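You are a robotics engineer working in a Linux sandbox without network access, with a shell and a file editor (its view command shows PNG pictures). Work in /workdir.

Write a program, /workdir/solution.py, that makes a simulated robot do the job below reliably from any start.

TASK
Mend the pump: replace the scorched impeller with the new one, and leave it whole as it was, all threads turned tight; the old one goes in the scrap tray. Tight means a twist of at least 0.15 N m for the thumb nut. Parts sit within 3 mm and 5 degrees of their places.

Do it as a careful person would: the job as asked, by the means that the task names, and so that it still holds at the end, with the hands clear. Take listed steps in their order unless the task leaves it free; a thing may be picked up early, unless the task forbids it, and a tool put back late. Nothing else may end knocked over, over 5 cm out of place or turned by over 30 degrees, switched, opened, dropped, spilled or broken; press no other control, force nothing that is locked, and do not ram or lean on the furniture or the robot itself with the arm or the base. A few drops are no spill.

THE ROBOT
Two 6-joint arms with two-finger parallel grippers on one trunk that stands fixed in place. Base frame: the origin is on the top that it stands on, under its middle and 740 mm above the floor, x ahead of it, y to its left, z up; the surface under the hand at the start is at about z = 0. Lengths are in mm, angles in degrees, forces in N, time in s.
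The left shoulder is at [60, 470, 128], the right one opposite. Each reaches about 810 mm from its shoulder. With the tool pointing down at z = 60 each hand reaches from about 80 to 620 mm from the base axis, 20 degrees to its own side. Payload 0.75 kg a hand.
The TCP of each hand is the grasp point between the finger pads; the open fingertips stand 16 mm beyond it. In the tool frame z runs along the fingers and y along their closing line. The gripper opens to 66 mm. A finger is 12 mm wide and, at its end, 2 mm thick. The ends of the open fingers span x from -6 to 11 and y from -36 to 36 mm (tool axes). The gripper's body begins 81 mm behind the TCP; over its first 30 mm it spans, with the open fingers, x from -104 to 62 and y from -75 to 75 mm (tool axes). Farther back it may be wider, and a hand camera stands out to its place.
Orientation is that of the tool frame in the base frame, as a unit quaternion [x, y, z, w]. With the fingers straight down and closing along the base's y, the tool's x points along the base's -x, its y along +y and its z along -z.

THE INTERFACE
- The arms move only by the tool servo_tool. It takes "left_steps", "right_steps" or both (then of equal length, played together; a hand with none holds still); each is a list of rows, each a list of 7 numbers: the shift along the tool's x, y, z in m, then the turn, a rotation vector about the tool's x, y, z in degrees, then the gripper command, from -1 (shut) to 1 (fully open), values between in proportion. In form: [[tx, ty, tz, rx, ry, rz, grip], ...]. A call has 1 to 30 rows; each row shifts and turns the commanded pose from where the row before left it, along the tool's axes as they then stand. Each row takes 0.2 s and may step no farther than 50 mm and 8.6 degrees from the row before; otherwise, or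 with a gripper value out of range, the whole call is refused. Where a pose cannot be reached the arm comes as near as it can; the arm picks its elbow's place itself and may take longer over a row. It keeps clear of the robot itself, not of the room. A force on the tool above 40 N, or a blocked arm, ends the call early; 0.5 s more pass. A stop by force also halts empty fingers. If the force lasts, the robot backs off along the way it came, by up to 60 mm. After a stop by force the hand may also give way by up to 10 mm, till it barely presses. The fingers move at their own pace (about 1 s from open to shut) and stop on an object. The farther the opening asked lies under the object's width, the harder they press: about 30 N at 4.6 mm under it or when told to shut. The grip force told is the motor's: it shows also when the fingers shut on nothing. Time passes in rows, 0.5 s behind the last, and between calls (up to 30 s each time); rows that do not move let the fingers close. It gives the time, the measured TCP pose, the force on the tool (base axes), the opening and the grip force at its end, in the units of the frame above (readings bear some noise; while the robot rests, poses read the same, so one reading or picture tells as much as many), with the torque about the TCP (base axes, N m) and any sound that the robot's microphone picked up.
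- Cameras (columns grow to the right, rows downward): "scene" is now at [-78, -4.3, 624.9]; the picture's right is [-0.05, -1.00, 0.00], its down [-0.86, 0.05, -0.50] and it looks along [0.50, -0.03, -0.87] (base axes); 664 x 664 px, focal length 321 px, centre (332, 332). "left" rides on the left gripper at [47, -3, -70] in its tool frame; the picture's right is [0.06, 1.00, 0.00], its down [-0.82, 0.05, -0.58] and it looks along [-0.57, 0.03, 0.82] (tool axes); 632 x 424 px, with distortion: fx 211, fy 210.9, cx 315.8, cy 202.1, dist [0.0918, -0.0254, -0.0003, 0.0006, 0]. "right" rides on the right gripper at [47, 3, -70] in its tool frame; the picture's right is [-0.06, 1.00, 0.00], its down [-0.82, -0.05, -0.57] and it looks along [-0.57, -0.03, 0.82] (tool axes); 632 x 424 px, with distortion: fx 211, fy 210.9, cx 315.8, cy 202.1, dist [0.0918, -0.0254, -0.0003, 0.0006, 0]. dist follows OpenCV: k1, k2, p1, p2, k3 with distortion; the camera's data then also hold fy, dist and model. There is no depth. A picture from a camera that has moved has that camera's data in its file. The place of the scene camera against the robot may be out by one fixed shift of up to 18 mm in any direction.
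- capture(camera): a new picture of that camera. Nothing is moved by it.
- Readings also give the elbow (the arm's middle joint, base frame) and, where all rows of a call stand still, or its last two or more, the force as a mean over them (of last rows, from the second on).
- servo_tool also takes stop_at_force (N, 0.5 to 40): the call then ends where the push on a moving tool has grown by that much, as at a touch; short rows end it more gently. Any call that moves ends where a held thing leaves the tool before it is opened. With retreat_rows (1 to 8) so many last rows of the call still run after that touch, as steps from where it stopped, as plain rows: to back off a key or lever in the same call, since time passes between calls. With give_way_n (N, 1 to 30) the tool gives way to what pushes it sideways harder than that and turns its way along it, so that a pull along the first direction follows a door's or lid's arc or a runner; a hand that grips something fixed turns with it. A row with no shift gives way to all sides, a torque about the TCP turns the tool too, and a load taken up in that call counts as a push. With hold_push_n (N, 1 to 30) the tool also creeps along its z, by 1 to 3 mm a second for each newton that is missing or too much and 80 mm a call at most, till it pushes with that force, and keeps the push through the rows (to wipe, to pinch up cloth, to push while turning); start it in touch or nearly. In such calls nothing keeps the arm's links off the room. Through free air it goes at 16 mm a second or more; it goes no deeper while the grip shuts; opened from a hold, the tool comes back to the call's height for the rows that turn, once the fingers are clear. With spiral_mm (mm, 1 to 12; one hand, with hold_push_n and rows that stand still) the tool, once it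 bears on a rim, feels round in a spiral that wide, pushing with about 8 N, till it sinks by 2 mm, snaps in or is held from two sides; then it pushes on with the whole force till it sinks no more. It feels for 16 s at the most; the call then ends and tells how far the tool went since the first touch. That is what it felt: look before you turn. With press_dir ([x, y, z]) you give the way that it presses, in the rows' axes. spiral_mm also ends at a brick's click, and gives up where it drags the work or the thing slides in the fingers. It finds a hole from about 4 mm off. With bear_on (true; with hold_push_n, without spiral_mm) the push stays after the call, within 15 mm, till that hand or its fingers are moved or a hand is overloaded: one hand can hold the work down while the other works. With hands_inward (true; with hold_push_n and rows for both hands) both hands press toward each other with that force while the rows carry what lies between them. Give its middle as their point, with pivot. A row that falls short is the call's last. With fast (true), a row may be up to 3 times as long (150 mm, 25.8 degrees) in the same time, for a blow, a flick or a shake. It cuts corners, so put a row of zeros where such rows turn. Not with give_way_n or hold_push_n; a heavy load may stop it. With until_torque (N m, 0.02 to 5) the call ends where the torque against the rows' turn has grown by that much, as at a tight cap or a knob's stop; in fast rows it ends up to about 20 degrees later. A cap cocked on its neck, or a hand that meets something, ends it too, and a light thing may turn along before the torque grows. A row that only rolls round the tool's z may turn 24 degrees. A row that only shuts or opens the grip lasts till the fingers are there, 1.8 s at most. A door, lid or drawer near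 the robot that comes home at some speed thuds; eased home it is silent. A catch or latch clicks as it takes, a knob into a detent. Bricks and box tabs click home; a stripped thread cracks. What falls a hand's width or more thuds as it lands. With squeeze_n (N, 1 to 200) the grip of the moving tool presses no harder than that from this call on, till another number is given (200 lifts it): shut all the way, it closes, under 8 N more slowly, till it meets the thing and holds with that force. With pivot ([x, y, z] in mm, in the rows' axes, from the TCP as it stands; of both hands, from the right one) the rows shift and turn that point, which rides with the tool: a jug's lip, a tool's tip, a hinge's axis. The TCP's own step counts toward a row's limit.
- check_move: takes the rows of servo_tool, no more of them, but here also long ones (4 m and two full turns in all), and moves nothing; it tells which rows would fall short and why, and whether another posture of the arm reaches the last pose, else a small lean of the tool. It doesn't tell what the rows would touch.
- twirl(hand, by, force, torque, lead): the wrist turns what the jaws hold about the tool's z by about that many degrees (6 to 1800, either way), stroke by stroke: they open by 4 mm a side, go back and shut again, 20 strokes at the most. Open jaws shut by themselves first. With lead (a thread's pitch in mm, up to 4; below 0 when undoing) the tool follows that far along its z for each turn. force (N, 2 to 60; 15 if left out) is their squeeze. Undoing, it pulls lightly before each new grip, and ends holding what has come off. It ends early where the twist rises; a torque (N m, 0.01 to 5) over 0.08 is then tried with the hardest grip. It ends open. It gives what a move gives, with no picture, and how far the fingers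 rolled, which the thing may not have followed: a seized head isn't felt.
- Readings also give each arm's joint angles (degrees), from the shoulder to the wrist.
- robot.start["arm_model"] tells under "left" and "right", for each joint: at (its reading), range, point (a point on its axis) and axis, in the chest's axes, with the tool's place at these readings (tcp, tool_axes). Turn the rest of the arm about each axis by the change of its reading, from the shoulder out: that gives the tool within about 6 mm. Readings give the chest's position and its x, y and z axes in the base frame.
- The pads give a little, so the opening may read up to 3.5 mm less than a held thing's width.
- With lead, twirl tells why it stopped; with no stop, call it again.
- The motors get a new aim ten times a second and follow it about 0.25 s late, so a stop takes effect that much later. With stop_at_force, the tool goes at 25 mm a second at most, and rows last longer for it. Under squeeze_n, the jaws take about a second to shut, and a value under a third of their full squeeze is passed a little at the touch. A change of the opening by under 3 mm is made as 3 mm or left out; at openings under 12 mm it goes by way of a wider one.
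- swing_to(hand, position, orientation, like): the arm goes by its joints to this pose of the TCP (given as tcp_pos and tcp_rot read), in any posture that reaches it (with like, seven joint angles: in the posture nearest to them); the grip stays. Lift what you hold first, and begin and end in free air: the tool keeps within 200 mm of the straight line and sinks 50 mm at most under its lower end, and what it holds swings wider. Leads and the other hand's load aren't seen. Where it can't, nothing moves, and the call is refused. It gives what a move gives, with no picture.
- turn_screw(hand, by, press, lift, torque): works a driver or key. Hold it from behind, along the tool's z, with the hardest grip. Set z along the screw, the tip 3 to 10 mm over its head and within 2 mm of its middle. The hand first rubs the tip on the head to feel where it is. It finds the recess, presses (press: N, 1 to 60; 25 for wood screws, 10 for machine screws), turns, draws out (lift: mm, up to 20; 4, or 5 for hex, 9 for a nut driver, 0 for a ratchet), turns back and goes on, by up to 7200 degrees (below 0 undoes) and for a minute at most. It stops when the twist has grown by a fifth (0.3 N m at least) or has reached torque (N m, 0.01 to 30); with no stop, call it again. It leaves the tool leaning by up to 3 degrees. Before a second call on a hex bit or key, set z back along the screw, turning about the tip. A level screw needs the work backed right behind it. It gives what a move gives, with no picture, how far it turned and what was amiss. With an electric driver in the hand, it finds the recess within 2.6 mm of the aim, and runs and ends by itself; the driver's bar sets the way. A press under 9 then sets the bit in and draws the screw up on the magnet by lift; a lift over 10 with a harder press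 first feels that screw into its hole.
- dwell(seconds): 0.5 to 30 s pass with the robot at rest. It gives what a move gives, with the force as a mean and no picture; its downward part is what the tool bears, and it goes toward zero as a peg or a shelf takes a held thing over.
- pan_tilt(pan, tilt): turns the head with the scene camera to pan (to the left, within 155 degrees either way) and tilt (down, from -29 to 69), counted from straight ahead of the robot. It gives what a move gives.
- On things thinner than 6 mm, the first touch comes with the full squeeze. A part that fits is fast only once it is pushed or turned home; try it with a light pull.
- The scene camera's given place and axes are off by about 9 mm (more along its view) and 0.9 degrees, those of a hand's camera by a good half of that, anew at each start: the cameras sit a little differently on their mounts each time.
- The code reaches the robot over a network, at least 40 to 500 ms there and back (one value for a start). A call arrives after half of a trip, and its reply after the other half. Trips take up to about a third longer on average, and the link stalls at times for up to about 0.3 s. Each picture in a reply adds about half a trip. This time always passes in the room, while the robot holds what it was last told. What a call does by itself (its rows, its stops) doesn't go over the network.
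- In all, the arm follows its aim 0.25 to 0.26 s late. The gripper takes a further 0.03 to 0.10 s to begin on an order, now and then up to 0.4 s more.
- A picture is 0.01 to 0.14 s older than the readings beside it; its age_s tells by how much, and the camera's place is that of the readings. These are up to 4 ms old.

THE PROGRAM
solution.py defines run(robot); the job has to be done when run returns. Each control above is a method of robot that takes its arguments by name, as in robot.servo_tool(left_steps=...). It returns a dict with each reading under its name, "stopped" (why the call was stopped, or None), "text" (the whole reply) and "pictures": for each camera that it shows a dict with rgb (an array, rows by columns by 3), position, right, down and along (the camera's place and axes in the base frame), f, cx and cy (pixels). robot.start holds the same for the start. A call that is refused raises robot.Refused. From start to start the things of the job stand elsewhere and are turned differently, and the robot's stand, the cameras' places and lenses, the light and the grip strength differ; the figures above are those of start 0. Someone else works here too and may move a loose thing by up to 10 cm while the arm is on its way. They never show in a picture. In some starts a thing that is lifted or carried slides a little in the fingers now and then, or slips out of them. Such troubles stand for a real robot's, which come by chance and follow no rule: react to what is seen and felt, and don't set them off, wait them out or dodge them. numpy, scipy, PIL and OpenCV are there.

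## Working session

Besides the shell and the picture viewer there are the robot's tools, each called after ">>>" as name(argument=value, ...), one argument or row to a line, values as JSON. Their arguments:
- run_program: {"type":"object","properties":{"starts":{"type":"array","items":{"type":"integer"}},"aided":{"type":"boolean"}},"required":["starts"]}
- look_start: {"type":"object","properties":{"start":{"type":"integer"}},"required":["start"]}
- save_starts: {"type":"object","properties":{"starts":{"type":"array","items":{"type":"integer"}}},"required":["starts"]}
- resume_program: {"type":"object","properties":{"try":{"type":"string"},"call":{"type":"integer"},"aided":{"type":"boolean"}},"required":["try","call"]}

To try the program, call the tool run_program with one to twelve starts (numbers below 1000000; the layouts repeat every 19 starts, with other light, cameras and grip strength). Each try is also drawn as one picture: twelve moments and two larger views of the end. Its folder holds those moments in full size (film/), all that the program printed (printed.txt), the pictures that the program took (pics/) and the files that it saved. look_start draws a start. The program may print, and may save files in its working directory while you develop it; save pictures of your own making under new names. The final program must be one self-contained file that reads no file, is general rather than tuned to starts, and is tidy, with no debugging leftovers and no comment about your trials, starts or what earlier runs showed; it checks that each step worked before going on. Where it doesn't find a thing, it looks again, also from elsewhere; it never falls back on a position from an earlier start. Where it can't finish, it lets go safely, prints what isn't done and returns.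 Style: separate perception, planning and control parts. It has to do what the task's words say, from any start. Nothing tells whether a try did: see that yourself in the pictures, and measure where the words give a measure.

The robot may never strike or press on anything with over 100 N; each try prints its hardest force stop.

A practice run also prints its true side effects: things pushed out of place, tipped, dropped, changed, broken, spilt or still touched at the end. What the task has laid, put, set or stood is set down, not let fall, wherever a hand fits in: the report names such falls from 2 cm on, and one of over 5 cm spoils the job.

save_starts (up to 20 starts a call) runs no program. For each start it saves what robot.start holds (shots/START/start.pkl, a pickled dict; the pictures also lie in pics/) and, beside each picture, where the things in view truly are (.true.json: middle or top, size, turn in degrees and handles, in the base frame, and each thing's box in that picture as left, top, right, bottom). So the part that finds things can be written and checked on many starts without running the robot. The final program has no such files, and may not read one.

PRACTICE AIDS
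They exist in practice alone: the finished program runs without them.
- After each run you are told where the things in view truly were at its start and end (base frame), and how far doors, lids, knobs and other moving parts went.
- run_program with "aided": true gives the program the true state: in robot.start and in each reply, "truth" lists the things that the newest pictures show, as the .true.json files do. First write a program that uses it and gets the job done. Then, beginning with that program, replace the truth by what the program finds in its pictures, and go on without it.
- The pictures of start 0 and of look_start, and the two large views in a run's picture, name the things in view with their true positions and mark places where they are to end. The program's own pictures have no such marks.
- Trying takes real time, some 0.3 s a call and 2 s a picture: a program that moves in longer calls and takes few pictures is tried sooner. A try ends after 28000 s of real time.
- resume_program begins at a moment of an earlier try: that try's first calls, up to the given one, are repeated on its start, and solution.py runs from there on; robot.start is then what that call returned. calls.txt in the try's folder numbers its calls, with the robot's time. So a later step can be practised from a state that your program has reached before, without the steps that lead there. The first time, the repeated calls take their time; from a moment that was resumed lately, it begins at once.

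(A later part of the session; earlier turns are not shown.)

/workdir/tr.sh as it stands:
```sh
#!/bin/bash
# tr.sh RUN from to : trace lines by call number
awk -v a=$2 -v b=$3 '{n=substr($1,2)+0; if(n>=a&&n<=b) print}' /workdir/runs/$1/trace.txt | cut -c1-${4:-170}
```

>>> run_program(
  starts=[83,89,91,92,93,94,95,96,97,98,99,100],
  aided=true,
)

```text
start 83: the program ran to its end; ended at 1350 s after 921 calls; force stops 0; side effects: none; picture: runs/045_start83/film.png
truly, at the start (base frame, mm): pump housing middle [273.0, 20.0, 113.0], turned -90.0 degrees; new impeller middle [240.0, 134.0, 20.0], turned -135.0 degrees; thumb nut middle [327.0, 20.0, 118.0], turned -90.0 degrees; thumb nut middle [259.0, 64.0, 118.0], turned -90.0 degrees; thumb nut middle [259.0, -23.0, 118.0], turned -90.0 degrees; pump scrap top [281.0, -195.0, 15.0], turned -90.0 degrees; scrap tray middle [281.0, -195.0, 25.0], turned -90.0 degrees; pump motor middle [280.0, 20.0, 67.0], turned -90.0 degrees; pump job board middle [341.0, 20.0, 17.0], turned -90.0 degrees; pump leaflet middle [613.0, -257.0, 133.0], turned -90.0 degrees
truly, at the end (base frame, mm): pump housing middle [275.0, 19.0, 113.0], turned -92.0 degrees; new impeller middle [280.0, 19.0, 98.0], turned -93.0 degrees; thumb nut middle [328.0, 17.0, 118.0], turned 70.0 degrees; thumb nut middle [261.0, 63.0, 118.0], turned 163.0 degrees; thumb nut middle [258.0, -24.0, 118.0], turned 170.0 degrees; scorched impeller middle [280.0, -189.0, 24.0], turned -91.0 degrees; pump scrap top [282.0, -195.0, 15.0], turned -90.0 degrees; scrap tray middle [282.0, -195.0, 25.0], turned -90.0 degrees; pump leaflet middle [613.0, -257.0, 133.0], turned -90.0 degrees; pump motor middle [281.0, 19.0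, 67.0], turned -92.0 degrees
0 find the pump call 0 | 1 take off nut 1 call 11 | 2 take off nut 2 call 100 | 3 take off nut 3 call 163 | 4 take off the housing call 224 | 5 put the scorched impeller in the tray call 269 | 6 fit the new impeller call 327 | 7 put the housing back call 397 | 8 tighten nut 1 call 463 | 9 tighten nut 2 call 626 | 10 tighten nut 3 call 742 | 11 check the pump call 842 | DONE 1339.7 2157
   (call 917, pic 261)

start 89: the program ran to its end; ended at 1486 s after 866 calls; force stops 0; side effects: none; picture: runs/045_start89/film.png
truly, at the start (base frame, mm): pump housing middle [273.0, 20.0, 113.0], turned -90.0 degrees; new impeller middle [265.0, 252.0, 20.0], turned 124.0 degrees; thumb nut middle [327.0, 20.0, 118.0], turned -90.0 degrees; thumb nut middle [259.0, 64.0, 118.0], turned -90.0 degrees; thumb nut middle [259.0, -23.0, 118.0], turned -90.0 degrees; scorched impeller middle [279.0, 20.0, 98.0], turned -90.0 degrees; pump scrap top [281.0, -195.0, 15.0], turned -90.0 degrees; pump motor middle [280.0, 20.0, 67.0], turned -90.0 degrees; scrap tray middle [281.0, -195.0, 25.0], turned -90.0 degrees; pump job board middle [341.0, 20.0, 17.0], turned -90.0 degrees; pump leaflet middle [615.0, -150.0, 133.0], turned -89.0 degrees
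truly, at the end (base frame, mm): pump housing middle [273.0, 19.0, 113.0], turned -90.0 degrees; new impeller middle [279.0, 20.0, 98.0], turned 89.0 degrees; thumb nut middle [327.0, 20.0, 118.0], turned 143.0 degrees; thumb nut middle [258.0, 63.0, 118.0], turned -22.0 degrees; thumb nut middle [258.0, -24.0, 118.0], turned 160.0 degrees; scorched impeller middle [282.0, -194.0, 24.0], turned -91.0 degrees; pump scrap top [281.0, -195.0, 15.0], turned -90.0 degrees; scrap tray middle [281.0, -195.0, 25.0], turned -90.0 degrees; pump motor middle [280.0, 20.0, 67.0], turned -90.0 degrees; pump leaflet middle [615.0, -150.0, 133.0], turned -89.0 degrees
0 find the pump call 0 | 1 take off nut 1 call 11 | 2 take off nut 2 call 88 | 3 take off nut 3 call 151 | 4 take off the housing call 230 | 5 put the scorched impeller in the tray call 270 | 6 fit the new impeller call 319 | 7 put the housing back call 395 | 8 tighten nut 1 call 470 | 9 tighten nut 2 call 596 | 10 tighten nut 3 call 705 | 11 check the pump call 788 | DONE 1474.5 2193
   (call 862, pic 240)

start 91: the program ran to its end; ended at 269 s after 130 calls; force stops 0; side effects: none; picture: runs/045_start91/film.png
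truly, at the start (base frame, mm): pump housing middle [273.0, -30.0, 113.0], turned -90.0 degrees; new impeller middle [195.0, 146.0, 20.0], turned 101.0 degrees; thumb nut middle [327.0, -30.0, 118.0], turned -90.0 degrees; thumb nut middle [259.0, 13.0, 118.0], turned -90.0 degrees; thumb nut middle [259.0, -74.0, 118.0], turned -90.0 degrees; scorched impeller middle [279.0, -30.0, 98.0], turned -90.0 degrees; pump scrap top [281.0, -245.0, 15.0], turned -90.0 degrees; scrap tray middle [281.0, -245.0, 25.0], turned -90.0 degrees; pump motor middle [280.0, -30.0, 67.0], turned -90.0 degrees; pump job board middle [341.0, -30.0, 17.0], turned -90.0 degrees; pump leaflet middle [620.0, -305.0, 133.0], turned -89.0 degrees
truly, at the end (base frame, mm): pump housing middle [274.0, -30.0, 113.0], turned -89.0 degrees; new impeller middle [195.0, 146.0, 20.0], turned 101.0 degrees; thumb nut middle [398.0, -265.0, 18.0], turned 132.0 degrees; thumb nut middle [259.0, 13.0, 118.0], turned -89.0 degrees; thumb nut middle [260.0, -74.0, 118.0], turned -89.0 degrees; scorched impeller middle [280.0, -30.0, 98.0], turned -89.0 degrees; pump scrap top [281.0, -245.0, 15.0], turned -90.0 degrees; scrap tray middle [281.0, -245.0, 25.0], turned -90.0 degrees; pump leaflet middle [620.0, -305.0, 133.0], turned -89.0 degrees; pump motor middle [281.0, -30.0, 67.0], turned -89.0 degrees; pump job board middle [341.0, -30.0, 17.0], turned -90.0 degrees
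0 find the pump call 0 | 1 take off nut 1 call 11 | 2 take off nut 2 call 77 | the nut is not seen on its stud; trying again
   (call 82, pic 25)
the nut is not seen on its stud; trying again
   (call 94, pic 27)
the nut is not seen on its stud; trying again
   (call 102, pic 29)
the nut is not seen on its stud; trying again
   (call 110, pic 31)
the nut is not seen on its stud; trying again
   (call 118, pic 33)
GIVING UP the nut is not seen on its stud
   (call 126, pic 35)

start 92: the program ran to its end; ended at 1552 s after 980 calls; force stops 0; side effects: none; picture: runs/045_start92/film.png
truly, at the start (base frame, mm): pump housing middle [273.0, -80.0, 113.0], turned -90.0 degrees; new impeller middle [159.0, -28.0, 13.0], turned 77.0 degrees; thumb nut middle [327.0, -80.0, 118.0], turned -90.0 degrees; thumb nut middle [259.0, -37.0, 118.0], turned -90.0 degrees; thumb nut middle [259.0, -124.0, 118.0], turned -90.0 degrees; pump scrap top [281.0, -295.0, 15.0], turned -90.0 degrees; pump leaflet middle [613.0, -329.0, 133.0], turned -89.0 degrees; scrap tray middle [281.0, -295.0, 25.0], turned -90.0 degrees; pump motor middle [280.0, -80.0, 67.0], turned -90.0 degrees; pump job board middle [341.0, -80.0, 17.0], turned -90.0 degrees
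truly, at the end (base frame, mm): pump housing middle [272.0, -80.0, 113.0], turned -91.0 degrees; thumb nut middle [326.0, -81.0, 118.0], turned -152.0 degrees; thumb nut middle [258.0, -37.0, 118.0], turned -60.0 degrees; thumb nut middle [257.0, -124.0, 118.0], turned -83.0 degrees; scorched impeller middle [280.0, -292.0, 24.0], turned -91.0 degrees; pump scrap top [281.0, -294.0, 15.0], turned -90.0 degrees; scrap tray middle [281.0, -294.0, 25.0], turned -90.0 degrees; pump motor middle [279.0, -81.0, 67.0], turned -90.0 degrees; pump leaflet middle [613.0, -329.0, 133.0], turned -89.0 degrees; pump job board middle [341.0, -79.0, 17.0], turned -90.0 degrees
0 find the pump call 0 | 1 take off nut 1 call 11 | the thumb nut slipped out of the fingers; trying again
   (call 69, pic 21)
2 take off nut 2 call 106 | the thumb nut slipped out of the fingers; trying again
   (call 159, pic 45)
3 take off nut 3 call 200 | 4 take off the housing call 269 | 5 put the scorched impeller in the tray call 309 | 6 fit the new impeller call 350 | the fingers do not get round the new impeller; trying again
   (call 360, pic 91)
the fingers do not get round the new impeller; trying again
   (call 377, pic 95)
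7 put the housing back call 457 | 8 tighten nut 1 call 517 | 9 tighten nut 2 call 657 | the thumb nut slipped out of the fingers; trying again
   (call 671, pic 187)
10 tighten nut 3 call 802 | 11 check the pump call 914 | DONE 1541.7 2292
   (call 976, pic 272)

start 93: the program ran to its end; ended at 1338 s after 978 calls; force stops 0; side effects: none; picture: runs/045_start93/film.png
truly, at the start (base frame, mm): pump housing middle [273.0, 20.0, 113.0], turned -90.0 degrees; new impeller middle [280.0, 200.0, 20.0], turned 152.0 degrees; thumb nut middle [327.0, 20.0, 118.0], turned -90.0 degrees; thumb nut middle [259.0, 63.0, 118.0], turned -90.0 degrees; thumb nut middle [259.0, -24.0, 118.0], turned -90.0 degrees; scorched impeller middle [279.0, 20.0, 98.0], turned -90.0 degrees; pump scrap top [281.0, -195.0, 15.0], turned -90.0 degrees; pump motor middle [280.0, 20.0, 67.0], turned -90.0 degrees; scrap tray middle [281.0, -195.0, 25.0], turned -90.0 degrees; pump job board middle [341.0, 20.0, 17.0], turned -90.0 degrees; pump leaflet middle [613.0, -238.0, 133.0], turned -91.0 degrees
truly, at the end (base frame, mm): pump housing middle [274.0, 19.0, 113.0], turned -90.0 degrees; new impeller middle [279.0, 20.0, 98.0], turned 179.0 degrees; thumb nut middle [327.0, 19.0, 118.0], turned -54.0 degrees; thumb nut middle [259.0, 63.0, 118.0], turned 146.0 degrees; thumb nut middle [259.0, -24.0, 118.0], turned 16.0 degrees; scorched impeller middle [282.0, -191.0, 24.0], turned -89.0 degrees; pump scrap top [281.0, -195.0, 15.0], turned -90.0 degrees; scrap tray middle [281.0, -195.0, 25.0], turned -90.0 degrees; pump leaflet middle [613.0, -238.0, 133.0], turned -91.0 degrees; pump motor middle [280.0, 20.0, 67.0], turned -90.0 degrees
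0 find the pump call 0 | 1 take off nut 1 call 13 | 2 take off nut 2 call 89 | 3 take off nut 3 call 166 | 4 take off the housing call 245 | 5 put the scorched impeller in the tray call 289 | 6 fit the new impeller call 339 | 7 put the housing back call 441 | 8 tighten nut 1 call 529 | 9 tighten nut 2 call 631 | 10 tighten nut 3 call 753 | 11 check the pump call 885 | DONE 1327.8 2105
   (call 974, pic 263)

start 94: the program ran to its end; ended at 1466 s after 854 calls; force stops 0; side effects: none; picture: runs/045_start94/film.png
truly, at the start (base frame, mm): pump housing middle [273.0, 20.0, 113.0], turned -90.0 degrees; new impeller middle [178.0, 132.0, 18.0], turned -4.0 degrees; thumb nut middle [327.0, 20.0, 118.0], turned -90.0 degrees; thumb nut middle [259.0, 64.0, 118.0], turned -90.0 degrees; thumb nut middle [259.0, -23.0, 118.0], turned -90.0 degrees; scorched impeller middle [279.0, 20.0, 98.0], turned -90.0 degrees; pump scrap top [281.0, -195.0, 15.0], turned -90.0 degrees; pump motor middle [280.0, 20.0, 67.0], turned -90.0 degrees; scrap tray middle [281.0, -195.0, 25.0], turned -90.0 degrees; pump job board middle [341.0, 20.0, 17.0], turned -90.0 degrees; pump leaflet middle [611.0, -250.0, 133.0], turned -90.0 degrees
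truly, at the end (base frame, mm): pump housing middle [273.0, 18.0, 113.0], turned -89.0 degrees; new impeller middle [279.0, 19.0, 98.0], turned 1.0 degrees; thumb nut middle [327.0, 20.0, 118.0], turned 79.0 degrees; thumb nut middle [257.0, 62.0, 118.0], turned 162.0 degrees; thumb nut middle [259.0, -25.0, 118.0], turned -167.0 degrees; scorched impeller middle [280.0, -189.0, 24.0], turned -86.0 degrees; pump scrap top [282.0, -195.0, 15.0], turned -90.0 degrees; scrap tray middle [282.0, -195.0, 25.0], turned -90.0 degrees; pump leaflet middle [611.0, -250.0, 133.0], turned -90.0 degrees; pump motor middle [279.0, 19.0, 67.0], turned -89.0 degrees; pump job board middle [341.0, 20.0, 17.0], turned -90.0 degrees
0 find the pump call 0 | 1 take off nut 1 call 11 | 2 take off nut 2 call 91 | 3 take off nut 3 call 154 | 4 take off the housing call 219 | 5 put the scorched impeller in the tray call 259 | 6 fit the new impeller call 306 | 7 put the housing back call 386 | 8 tighten nut 1 call 458 | 9 tighten nut 2 call 567 | 10 tighten nut 3 call 669 | 11 check the pump call 782 | DONE 1454.3 2125
   (call 850, pic 235)

start 95: the program ran to its end; ended at 1477 s after 934 calls; force stops 0; side effects: none; picture: runs/045_start95/film.png
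truly, at the start (base frame, mm): pump housing middle [273.0, 20.0, 113.0], turned -90.0 degrees; new impeller middle [230.0, 237.0, 20.0], turned 24.0 degrees; thumb nut middle [327.0, 20.0, 118.0], turned -90.0 degrees; thumb nut middle [259.0, 64.0, 118.0], turned -90.0 degrees; thumb nut middle [259.0, -23.0, 118.0], turned -90.0 degrees; pump scrap top [281.0, -195.0, 15.0], turned -90.0 degrees; scrap tray middle [281.0, -195.0, 25.0], turned -90.0 degrees; pump motor middle [280.0, 20.0, 67.0], turned -90.0 degrees; pump job board middle [341.0, 20.0, 17.0], turned -90.0 degrees; pump leaflet middle [611.0, -250.0, 133.0], turned -90.0 degrees
truly, at the end (base frame, mm): pump housing middle [271.0, 18.0, 113.0], turned -88.0 degrees; new impeller middle [277.0, 19.0, 98.0], turned 2.0 degrees; thumb nut middle [325.0, 20.0, 118.0], turned 106.0 degrees; thumb nut middle [255.0, 62.0, 118.0], turned -173.0 degrees; thumb nut middle [257.0, -25.0, 118.0], turned -14.0 degrees; scorched impeller middle [282.0, -195.0, 24.0], turned -89.0 degrees; pump scrap top [281.0, -195.0, 15.0], turned -90.0 degrees; scrap tray middle [281.0, -195.0, 25.0], turned -90.0 degrees; pump leaflet middle [611.0, -250.0, 133.0], turned -90.0 degrees; pump motor middle [278.0, 19.0, 67.0], turned -89.0 degrees
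0 find the pump call 0 | 1 take off nut 1 call 11 | 2 take off nut 2 call 83 | 3 take off nut 3 call 145 | 4 take off the housing call 220 | 5 put the scorched impeller in the tray call 264 | 6 fit the new impeller call 321 | 7 put the housing back call 393 | 8 tighten nut 1 call 466 | 9 tighten nut 2 call 607 | the thumb nut slipped out of the fingers; trying again
   (call 623, pic 171)
10 tighten nut 3 call 732 | 11 check the pump call 834 | DONE 1467.2 2209
   (call 930, pic 251)

start 96: the program ran to its end; ended at 1255 s after 880 calls; force stops 0; side effects: none; picture: runs/045_start96/film.png
truly, at the start (base frame, mm): pump housing middle [273.0, -80.0, 113.0], turned -90.0 degrees; new impeller middle [203.0, 127.0, 20.0], turned 154.0 degrees; thumb nut middle [327.0, -80.0, 118.0], turned -90.0 degrees; thumb nut middle [259.0, -36.0, 118.0], turned -90.0 degrees; thumb nut middle [259.0, -123.0, 118.0], turned -90.0 degrees; pump scrap top [281.0, -295.0, 15.0], turned -90.0 degrees; pump motor middle [280.0, -80.0, 67.0], turned -90.0 degrees; scrap tray middle [281.0, -295.0, 25.0], turned -90.0 degrees; pump job board middle [341.0, -80.0, 17.0], turned -90.0 degrees; pump leaflet middle [616.0, -415.0, 133.0], turned -90.0 degrees
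truly, at the end (base frame, mm): pump housing middle [272.0, -81.0, 113.0], turned -89.0 degrees; new impeller middle [278.0, -81.0, 98.0], turned 91.0 degrees; thumb nut middle [326.0, -80.0, 118.0], turned -126.0 degrees; thumb nut middle [257.0, -38.0, 118.0], turned -78.0 degrees; thumb nut middle [259.0, -125.0, 118.0], turned -163.0 degrees; scorched impeller middle [282.0, -292.0, 24.0], turned -89.0 degrees; pump scrap top [281.0, -295.0, 15.0], turned -90.0 degrees; scrap tray middle [281.0, -295.0, 25.0], turned -90.0 degrees; pump leaflet middle [616.0, -415.0, 133.0], turned -90.0 degrees; pump motor middle [279.0, -81.0, 67.0], turned -89.0 degrees; pump job board middle [341.0, -80.0, 17.0], turned -90.0 degrees
0 find the pump call 0 | 1 take off nut 1 call 13 | 2 take off nut 2 call 73 | 3 take off nut 3 call 136 | 4 take off the housing call 195 | 5 put the scorched impeller in the tray call 236 | 6 fit the new impeller call 284 | 7 put the housing back call 408 | 8 tighten nut 1 call 481 | 9 tighten nut 2 call 605 | 10 tighten nut 3 call 706 | 11 check the pump call 811 | DONE 1245.7 1997
   (call 876, pic 243)

start 97: the program ran to its end; ended at 1155 s after 801 calls; force stops 0; side effects: none; picture: runs/045_start97/film.png
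truly, at the start (base frame, mm): pump housing middle [273.0, -130.0, 113.0], turned -90.0 degrees; new impeller middle [191.0, 83.0, 20.0], turned 159.0 degrees; thumb nut middle [327.0, -130.0, 118.0], turned -90.0 degrees; thumb nut middle [259.0, -87.0, 118.0], turned -90.0 degrees; thumb nut middle [259.0, -174.0, 118.0], turned -90.0 degrees; pump scrap top [281.0, -345.0, 15.0], turned -90.0 degrees; scrap tray middle [281.0, -345.0, 25.0], turned -90.0 degrees; pump motor middle [280.0, -130.0, 67.0], turned -90.0 degrees; pump job board middle [341.0, -130.0, 17.0], turned -90.0 degrees
truly, at the end (base frame, mm): pump housing middle [272.0, -131.0, 113.0], turned -88.0 degrees; new impeller middle [277.0, -131.0, 98.0], turned -178.0 degrees; thumb nut middle [325.0, -130.0, 118.0], turned -119.0 degrees; thumb nut middle [256.0, -88.0, 118.0], turned -55.0 degrees; thumb nut middle [258.0, -175.0, 118.0], turned 67.0 degrees; scorched impeller middle [283.0, -343.0, 24.0], turned -90.0 degrees; pump scrap top [281.0, -345.0, 15.0], turned -90.0 degrees; scrap tray middle [281.0, -345.0, 25.0], turned -90.0 degrees; pump motor middle [278.0, -131.0, 67.0], turned -89.0 degrees; pump job board middle [341.0, -130.0, 17.0], turned -90.0 degrees; pump leaflet middle [611.0, -400.0, 133.0], turned -90.0 degrees
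0 find the pump call 0 | 1 take off nut 1 call 11 | 2 take off nut 2 call 83 | 3 take off nut 3 call 149 | 4 take off the housing call 215 | 5 put the scorched impeller in the tray call 261 | 6 fit the new impeller call 299 | 7 put the housing back call 369 | 8 tighten nut 1 call 433 | 9 tighten nut 2 call 528 | 10 tighten nut 3 call 633 | 11 check the pump call 740 | DONE 1146.6 1885
   (call 797, pic 218)

start 98: the program ran to its end; ended at 667 s after 404 calls; force stops 0; side effects: none; picture: runs/045_start98/film.png
truly, at the start (base frame, mm): pump housing middle [273.0, -130.0, 113.0], turned -90.0 degrees; new impeller middle [158.0, -56.0, 13.0], turned -51.0 degrees; thumb nut middle [327.0, -130.0, 118.0], turned -90.0 degrees; thumb nut middle [259.0, -87.0, 118.0], turned -90.0 degrees; thumb nut middle [259.0, -174.0, 118.0], turned -90.0 degrees; pump scrap top [281.0, -345.0, 15.0], turned -90.0 degrees; scrap tray middle [281.0, -345.0, 25.0], turned -90.0 degrees; pump leaflet middle [611.0, -400.0, 133.0], turned -90.0 degrees; pump motor middle [280.0, -130.0, 67.0], turned -90.0 degrees; pump job board middle [341.0, -130.0, 17.0], turned -90.0 degrees
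truly, at the end (base frame, mm): pump housing middle [400.0, -229.0, 39.0], turned -121.0 degrees; new impeller middle [159.0, -56.0, 9.0], turned -51.0 degrees; thumb nut middle [384.0, -23.0, 18.0], turned 151.0 degrees; thumb nut middle [426.0, -91.0, 18.0], turned -13.0 degrees; thumb nut middle [317.0, 16.0, 18.0], turned 43.0 degrees; scorched impeller middle [286.0, -347.0, 24.0], turned -90.0 degrees; pump scrap top [281.0, -345.0, 15.0], turned -90.0 degrees; scrap tray middle [281.0, -345.0, 25.0], turned -90.0 degrees; pump motor middle [280.0, -130.0, 67.0], turned -90.0 degrees; pump job board middle [341.0, -130.0, 17.0], turned -90.0 degrees; pump leaflet middle [611.0, -400.0, 133.0], turned -90.0 degrees
0 find the pump call 0 | 1 take off nut 1 call 11 | 2 take off nut 2 call 83 | 3 take off nut 3 call 146 | 4 take off the housing call 218 | 5 put the scorched impeller in the tray call 258 | 6 fit the new impeller call 294 | the fingers do not get round the new impeller; trying again
   (call 308, pic 81)
the fingers do not get round the new impeller; trying again
   (call 325, pic 85)
the fingers do not get round the new impeller; trying again
   (call 345, pic 89)
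the fingers do not get round the new impeller; trying again
   (call 366, pic 93)
the fingers do not get round the new impeller; trying again
   (call 383, pic 97)
GIVING UP the fingers do not get round the new impeller
   (call 400, pic 101)

start 99: the program ran to its end; ended at 1550 s after 965 calls; force stops 0; side effects: none; picture: runs/045_start99/film.png
truly, at the start (base frame, mm): pump housing middle [273.0, 20.0, 113.0], turned -90.0 degrees; new impeller middle [166.0, 72.0, 14.0], turned -67.0 degrees; thumb nut middle [327.0, 20.0, 118.0], turned -90.0 degrees; thumb nut middle [259.0, 64.0, 118.0], turned -90.0 degrees; thumb nut middle [259.0, -23.0, 118.0], turned -90.0 degrees; pump scrap top [281.0, -195.0, 15.0], turned -90.0 degrees; scrap tray middle [281.0, -195.0, 25.0], turned -90.0 degrees; pump motor middle [280.0, 20.0, 67.0], turned -90.0 degrees; pump job board middle [341.0, 20.0, 17.0], turned -90.0 degrees; pump leaflet middle [611.0, -250.0, 133.0], turned -90.0 degrees
truly, at the end (base frame, mm): pump housing middle [273.0, 19.0, 113.0], turned -90.0 degrees; new impeller middle [279.0, 19.0, 98.0], turned -91.0 degrees; thumb nut middle [327.0, 19.0, 118.0], turned -153.0 degrees; thumb nut middle [259.0, 63.0, 118.0], turned 160.0 degrees; thumb nut middle [258.0, -24.0, 118.0], turned 17.0 degrees; scorched impeller middle [279.0, -195.0, 24.0], turned -90.0 degrees; pump scrap top [281.0, -195.0, 15.0], turned -90.0 degrees; scrap tray middle [281.0, -195.0, 25.0], turned -90.0 degrees; pump leaflet middle [611.0, -250.0, 133.0], turned -90.0 degrees; pump motor middle [280.0, 19.0, 67.0], turned -90.0 degrees
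0 find the pump call 0 | 1 take off nut 1 call 11 | 2 take off nut 2 call 88 | 3 take off nut 3 call 167 | 4 take off the housing call 266 | 5 put the scorched impeller in the tray call 314 | 6 fit the new impeller call 367 | 7 put the housing back call 447 | 8 tighten nut 1 call 526 | 9 tighten nut 2 call 625 | 10 tighten nut 3 call 724 | 11 check the pump call 867 | DONE 1539.8 2202
   (call 961, pic 240)

start 100: the program ran to its end; ended at 1759 s after 977 calls; force stops 0; side effects: none; picture: runs/045_start100/film.png
truly, at the start (base frame, mm): pump housing middle [273.0, 20.0, 113.0], turned -90.0 degrees; new impeller middle [246.0, 152.0, 20.0], turned -61.0 degrees; thumb nut middle [327.0, 20.0, 118.0], turned -90.0 degrees; thumb nut middle [259.0, 63.0, 118.0], turned -90.0 degrees; thumb nut middle [259.0, -24.0, 118.0], turned -90.0 degrees; scorched impeller middle [279.0, 20.0, 98.0], turned -90.0 degrees; pump scrap top [281.0, -195.0, 15.0], turned -90.0 degrees; pump motor middle [280.0, 20.0, 67.0], turned -90.0 degrees; pump job board middle [341.0, 20.0, 17.0], turned -90.0 degrees; scrap tray middle [281.0, -195.0, 25.0], turned -90.0 degrees; pump leaflet middle [617.0, -272.0, 133.0], turned -89.0 degrees
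truly, at the end (base frame, mm): pump housing middle [274.0, 20.0, 113.0], turned -87.0 degrees; new impeller middle [279.0, 21.0, 98.0], turned -86.0 degrees; thumb nut middle [327.0, 23.0, 118.0], turned -58.0 degrees; thumb nut middle [257.0, 63.0, 118.0], turned -22.0 degrees; thumb nut middle [261.0, -24.0, 118.0], turned 30.0 degrees; scorched impeller middle [282.0, -196.0, 24.0], turned -89.0 degrees; pump scrap top [281.0, -195.0, 15.0], turned -90.0 degrees; scrap tray middle [281.0, -195.0, 25.0], turned -90.0 degrees; pump leaflet middle [617.0, -272.0, 133.0], turned -89.0 degrees; pump motor middle [280.0, 21.0, 67.0], turned -87.0 degrees; pump job board middle [341.0, 20.0, 17.0], turned -90.0 degrees
0 find the pump call 0 | 1 take off nut 1 call 11 | 2 take off nut 2 call 110 | 3 take off nut 3 call 185 | 4 take off the housing call 268 | 5 put the scorched impeller in the tray call 317 | 6 fit the new impeller call 363 | 7 put the housing back call 448 | 8 tighten nut 1 call 531 | 9 tighten nut 2 call 644 | 10 tighten nut 3 call 745 | 11 check the pump call 897 | DONE 1747.7 2362
   (call 973, pic 249)
```

```bash
cd /workdir; ls; wc -l src/*; cat cfg.py mk.sh; ./tr.sh 045_start91 60 120 | cut -c1-220
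```

```text
F.pkl
G.pkl
G7.pkl
G9.pkl
X6.pkl
arm.py
base.py
build.sh
cfg.py
cfg_f.py
cfg_f1.py
cfg_r.py
cl.py
col.pkl
common.py
dev.py
devrun.py
e1.py
e2.py
e3.py
e4.py
e5.py
e6.py
e7.py
ed.py
exp1.py
exp10.py
exp11.py
exp12.py
exp13.py
exp14.py
exp2.py
exp3.py
exp4.py
exp5.py
exp6.py
exp7.py
exp8.py
exp9.py
fit1.py
fit2.py
fit3.py
fit4.py
fit5.py
fit6.py
fit7.py
fit8.py
fit9.py
g1.py
hand.py
inj
ins.pkl
ins.sh
kin.py
logview.py
lv.py
mk.sh
models.py
mont.py
nuts.pkl
o1.txt
o2.txt
ph.sh
pics
plot.py
plot2.py
pm.py
poses6.pkl
prog.py
pv.py
reg1.py
reg2.py
replay.py
replay2.py
runs
shots
solution.py
src
src_021
src_022
src_023
src_026
src_030
src_036
src_044
start0
t1.py
t10.py
t11.py
t12.py
t13.py
t14.py
t15.py
t16.py
t17.py
t18.py
t19.py
t2.py
t20.py
t21.py
t22.py
t23.py
t24.py
t25.py
t26.py
t27.py
t28.py
t29.py
t3.py
t30.py
t31.py
t32.py
t33.py
t33.txt
t34.py
t35.py
t36.py
t37.py
t38.py
t39.py
t4.py
t40.py
t5.py
t6.py
t7.py
t8.py
t9.py
tr.sh
tt.py
v
vis.py
xh.py
xinj.py
xp.py
xq.py
xw.py
  156 src/1_geometry.py
  279 src/2_models.py
  357 src/3_perception.py
  256 src/4_control.py
  338 src/5_planning.py
  713 src/6_job.py
 2099 total
RESUME, LAST, TRIES, LEAVE = None, 99, 6, True
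#!/bin/bash
# mk.sh [extra files]: prog.py is the bare program, solution.py the program plus extras
cat /workdir/src/[1-9]_*.py > /workdir/prog.py
cat /workdir/prog.py "$@" > /workdir/solution.py
[60 t151 p20]   push [0.07 0.03 2.5 ] [0 0 0] r tip [324.27 -27.79 124.46] F[-2.2 -3.8 -1.9] gap 21.7
[61 t152 p20]   push [0.16 0.16 2.5 ] [0 0 0] r tip [324.88 -26.64 129.15] F[-2.1 -5.  -2.1] gap 21.7
[62 t153 p20]   push [-0.06 -0.87  4.  ] [0 0 0] r tip [324.46 -27.42 131.74] F[-3.3 -4.7 -1.6] gap 21.7
[63 t154 p20]   push [ 0.01 -0.49  4.  ] [0 0 0] r tip [324.25 -27.83 133.55] F[-1.1 -4.1 -2.4] gap 21.7
[64 t154 p21]     track thumb nut 0.64 30 [-0.29 -0.04  0.15  0.23  0.49 -0.  ]
[64 t154 p21]     track thumb nut 0.66 31 [-0.35 -0.07  0.11  0.17  1.16 -0.03]
[64 t154 p21]     track thumb nut 0.66 31 [-0.39 -0.03  5.15  0.15  1.25 -0.02]
[64 t154 p21] PARK
[64 t154 p21] parking [ 415.44 -142.75   11.  ]
[64 t154 p21] parking [ 396.08 -262.85   11.  ]
[65 t160 p21]   follow 17 r tip [ 395.8  -261.4    50.56] F[ 3.3  1.6 -0.4] gap 21.5 err [-0.34  1.62  2.23] j [ 32.  13. 105.  -1.  61. 112.]
[66 t160 p22]     track thumb nut 0.68 32 [-0.02 -0.11 -0.13 -0.18  0.07  0.  ]
[66 t160 p22] SET_DOWN
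[67 t163 p22]   follow 5 r tip [ 397.19 -263.02   29.57] F[0.5 0.7 1.1] gap 21.5 err [ 0.96 -0.1   1.11] j [ 32.  15. 107.  -1.  56. 112.]
[68 t164 p22]   push [ 0.   0.  -2.5] [0 0 0] r tip [ 396.1  -263.43   27.37] F[0.4 0.3 0.8] gap 21.5
[69 t165 p22]   push [ 0.   0.  -2.5] [0 0 0] r tip [ 396.48 -263.42   25.04] F[-0.5  0.4  1.2] gap 21.5
[70 t166 p22]   push [ 0.   0.  -2.5] [0 0 0] r tip [ 396.66 -263.43   22.54] F[0.6 1.  1.2] gap 21.5
[71 t167 p22]   push [ 0.   0.  -2.5] [0 0 0] r tip [ 396.52 -263.31   19.35] F[ 1.4 -0.1  1.1] gap 21.5
[72 t168 p22]   push [ 0.   0.  -2.5] [0 0 0] r tip [ 396.65 -263.53   17.44] F[1.3 0.3 0.8] gap 21.5
[73 t169 p22]   push [ 0.   0.  -2.5] [0 0 0] r tip [ 396.5  -263.69   16.66] F[-1.8 -0.2 12.7] gap 21.3
[75 t172 p22]   roll 1 (0, 32) True twist 0.01 r tip [ 396.17 -262.31   16.95] F[1.9 1.3 1.2] gap 32.3
[76 t174 p22]   follow 7 r tip [ 395.48 -261.73   58.75] F[-0.5  0.4 -3. ] gap 32.3 err [-0.71  0.5   0.6 ] j [ 32.  12. 105.  -0.  61. 112.]
[77 t174 p23]     track thumb nut 0.78 56 [-0.01 -0.04  0.02 -0.21  0.05  0.  ]
[77 t174 p23]     find thumb nut 0.78 56 [ 396.33 -263.09   11.76    0.      0.3   152.95]
[77 t174 p23]     colour 0.37
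[77 t174 p23] ===== 2 take off nut 2 p housing [274.0, -30.0, 113.0] y-89.0 t0;  impeller [195.0, 146.0, 20.0] y101.0 t0; thumb nut [398.0, -265.0, 18.0] y132.0 t0; thumb
[77 t174 p23] ENGAGE
[77 t174 p23] REST
[78 t177 p23]   roll 1 (0, 32) True twist 0.01 r tip [ 395.92 -261.39   60.06] F[-0.3  0.  -1.2] gap 32.3
[79 t182 p23]   follow 22 r tip [256.23  14.46 160.34] F[0.6 1.7 1.8] gap 32.3 err [-0.04 -1.4   3.34] j [68. 36. 47. -1. 97.  2.]
[80 t182 p24]     pump 40 0.57 214 [-1.45  0.6  -0.62  0.21  0.13 -0.1 ]
[80 t182 p24] CLOSE_IN
[81 t186 p24]   follow 8 r tip [256.92  15.81 130.36] F[1.6 5.7 1.4] gap 32.3 err [ 0.81  0.02 -0.64] j [68. 36. 53. -1. 91.  2.]
[81 t186 p24]   settle 0 [ 0.81  0.02 -0.64 -0.34 -0.12  0.02] [1.6 5.7 1.4]
[82 t186 p25]     pump 0 0.69 179 [ 0.62  0.52  0.84  0.15 -0.1   0.11]
[82 t186 p25]     track thumb nut 0.38 27 [ 0.22 -0.04  0.16 -0.04  0.02  0.  ]
[82 t186 p25] PRINT the nut is not seen on its stud; trying again
[82 t186 p25] RECOVER
[84 t189 p25]   roll 1 (0, 42.3) True twist 0.0 r tip [257.66  15.64 129.23] F[-0.8 -3.  -0.8] gap 42.4
[85 t193 p25]   follow 12 r tip [258.5   16.07 171.34] F[-2.8 -6.5 -2.9] gap 42.4 err [ 0.82  0.54 -2.89] j [ 68.  38.  41.  -1. 101.   2.]
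[85 t193 p25] ENGAGE
[85 t193 p25] REST
[86 t194 p25]   roll 1 (0, 32) True twist -0.01 r tip [258.27  16.41 171.65] F[-2.1 -5.6 -2. ] gap 32.3
[87 t196 p25]   follow 2 r tip [256.48  16.37 151.07] F[2.9 7.  1.2] gap 32.3 err [ 0.45  0.68 -5.93] j [68. 37. 47. -0. 96.  2.]
[88 t196 p26]     pump 40 0.62 230 [-0.73 -0.49 -0.68 -0.08  0.13 -0.12]
[88 t196 p26] CLOSE_IN
[89 t199 p26]   follow 6 r tip [256.44  16.02 126.65] F[1.9 6.2 1.7] gap 32.3 err [ 0.39  0.36 -4.35] j [68. 36. 52. -0. 91.  2.]
[93 t204 p26]   settle 4 [ 0.28  0.31  0.03 -0.12 -0.15  0.04] [ 1.   1.6 -0.8]
[94 t204 p27]     pump 0 0.68 176 [ 0.39  0.08 -0.16 -0.   -0.05  0.06]
[94 t204 p27]     track thumb nut 0.47 34 [ 0.22 -0.02  0.04 -0.18  0.03  0.  ]
[94 t204 p27] PRINT the nut is not seen on its stud; trying again
[94 t204 p27] RECOVER
[96 t207 p27]   roll 1 (0, 42.3) True twist 0.01 r tip [256.73  16.52 131.94] F[2.4 4.8 1.3] gap 42.4
[97 t210 p27]   follow 12 r tip [256.5   16.53 181.62] F[-3.  -6.1 -1.8] gap 42.4 err [-0.3  -0.15  4.68] j [ 68.  37.  41.  -1. 101.   1.]
[97 t210 p27] ENGAGE
[97 t210 p27] REST
[98 t212 p27]   roll 1 (0, 32) True twist -0.01 r tip [256.29  16.74 181.72] F[ 0.1 -2.2 -1.4] gap 32.3
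[99 t213 p27]   follow 3 r tip [255.87  15.44 157.81] F[3.1 5.5 1.3] gap 32.3 err [-0.24 -0.46  0.81] j [68. 36. 47. -0. 96.  2.]
[100 t213 p28]     pump 40 0.6 222 [-0.27 -0.03 -0.04 -0.04  0.    0.04]
[100 t213 p28] CLOSE_IN
[101 t217 p28]   follow 7 r tip [256.19  15.44 132.08] F[2.7 7.  0.9] gap 32.3 err [ 0.07 -0.51  1.08] j [68. 35. 54. -0. 90.  2.]
[101 t217 p28]   settle 0 [ 0.07 -0.51  1.08  0.25 -0.14  0.1 ] [2.7 7.  0.9]
[102 t217 p29]     pump 0 0.68 179 [ 0.16  0.3   0.29  0.08 -0.01 -0.05]
[102 t217 p29]     track thumb nut 0.46 33 [ 0.27  0.03  0.06 -0.05 -0.16  0.  ]
[102 t217 p29] PRINT the nut is not seen on its stud; trying again
[102 t217 p29] RECOVER
[104 t220 p29]   roll 1 (0, 42.3) True twist 0.0 r tip [256.46  14.91 132.26] F[-0.9 -0.1  0.1] gap 42.4
[105 t224 p29]   follow 12 r tip [256.    15.6  180.77] F[-2.3 -6.  -2.4] gap 42.4 err [-0.48  0.51  3.51] j [ 68.  36.  42.  -0. 100.   2.]
[105 t224 p29] ENGAGE
[105 t224 p29] REST
[106 t225 p29]   roll 1 (0, 32) True twist 0.01 r tip [257.12  15.47 180.95] F[1.7 0.4 1.7] gap 32.3
[107 t227 p29]   follow 3 r tip [256.24  16.48 156.31] F[3.9 6.3 1.5] gap 32.3 err [ 0.16  0.62 -0.69] j [68. 36. 47. -0. 96.  2.]
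[108 t227 p30]     pump 40 0.62 228 [ 0.27 -0.21 -0.5  -0.06 -0.01  0.01]
[108 t227 p30] CLOSE_IN
[109 t230 p30]   follow 7 r tip [255.86  16.61 131.31] F[2.7 6.7 1.6] gap 32.3 err [-0.23  0.73  0.31] j [68. 36. 53. -0. 91.  2.]
[109 t230 p30]   settle 0 [-0.23  0.73  0.31 -0.03 -0.04 -0.01] [2.7 6.7 1.6]
[110 t230 p31]     pump 0 0.73 185 [-0.09 -0.06  0.61  0.06 -0.03  0.03]
[110 t230 p31]     track thumb nut 0.49 35 [ 0.28  0.04 -0.14 -0.11  0.01  0.  ]
[110 t230 p31] PRINT the nut is not seen on its stud; trying again
[110 t230 p31] RECOVER
[112 t234 p31]   roll 1 (0, 42.3) True twist -0.01 r tip [256.45  16.49 131.04] F[ 0.6  0.4 -0.9] gap 42.4
[113 t237 p31]   follow 12 r tip [256.14  16.95 180.13] F[-3.1 -6.7 -2.5] gap 42.4 err [-0.32  0.28  4.08] j [ 68.  37.  41.  -0. 101.   2.]
[113 t237 p31] ENGAGE
[113 t237 p31] REST
[114 t238 p31]   roll 1 (0, 32) True twist 0.04 r tip [257.1   17.06 179.93] F[-2.2 -6.  -2.4] gap 32.3
[115 t240 p31]   follow 3 r tip [255.48  15.77 157.95] F[2.7 7.  2.3] gap 32.3 err [-0.54 -0.15  0.95] j [68. 36. 47. -0. 96.  2.]
[116 t240 p32]     pump 40 0.6 222 [-0.61 -0.22 -0.22 -0.11  0.03 -0.04]
[116 t240 p32] CLOSE_IN
[117 t244 p32]   follow 7 r tip [255.73  15.87 131.45] F[3.7 7.9 1.5] gap 32.3 err [-0.28  0.    0.45] j [68. 36. 53. -0. 91.  2.]
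[117 t244 p32]   settle 0 [-0.28  0.    0.45 -0.06  0.25  0.08] [3.7 7.9 1.5]
[118 t244 p33]     pump 0 0.7 183 [ 0.62  0.38  0.    0.11 -0.02  0.04]
[118 t244 p33]     track thumb nut 0.49 35 [ 0.24  0.02  0.12 -0.16 -0.05  0.  ]
[118 t244 p33] PRINT the nut is not seen on its stud; trying again
[118 t244 p33] RECOVER
[120 t247 p33]   roll 1 (0, 42.3) True twist 0.01 r tip [255.53  15.46 131.87] F[-0.7 -0.3 -0.6] gap 42.4
```

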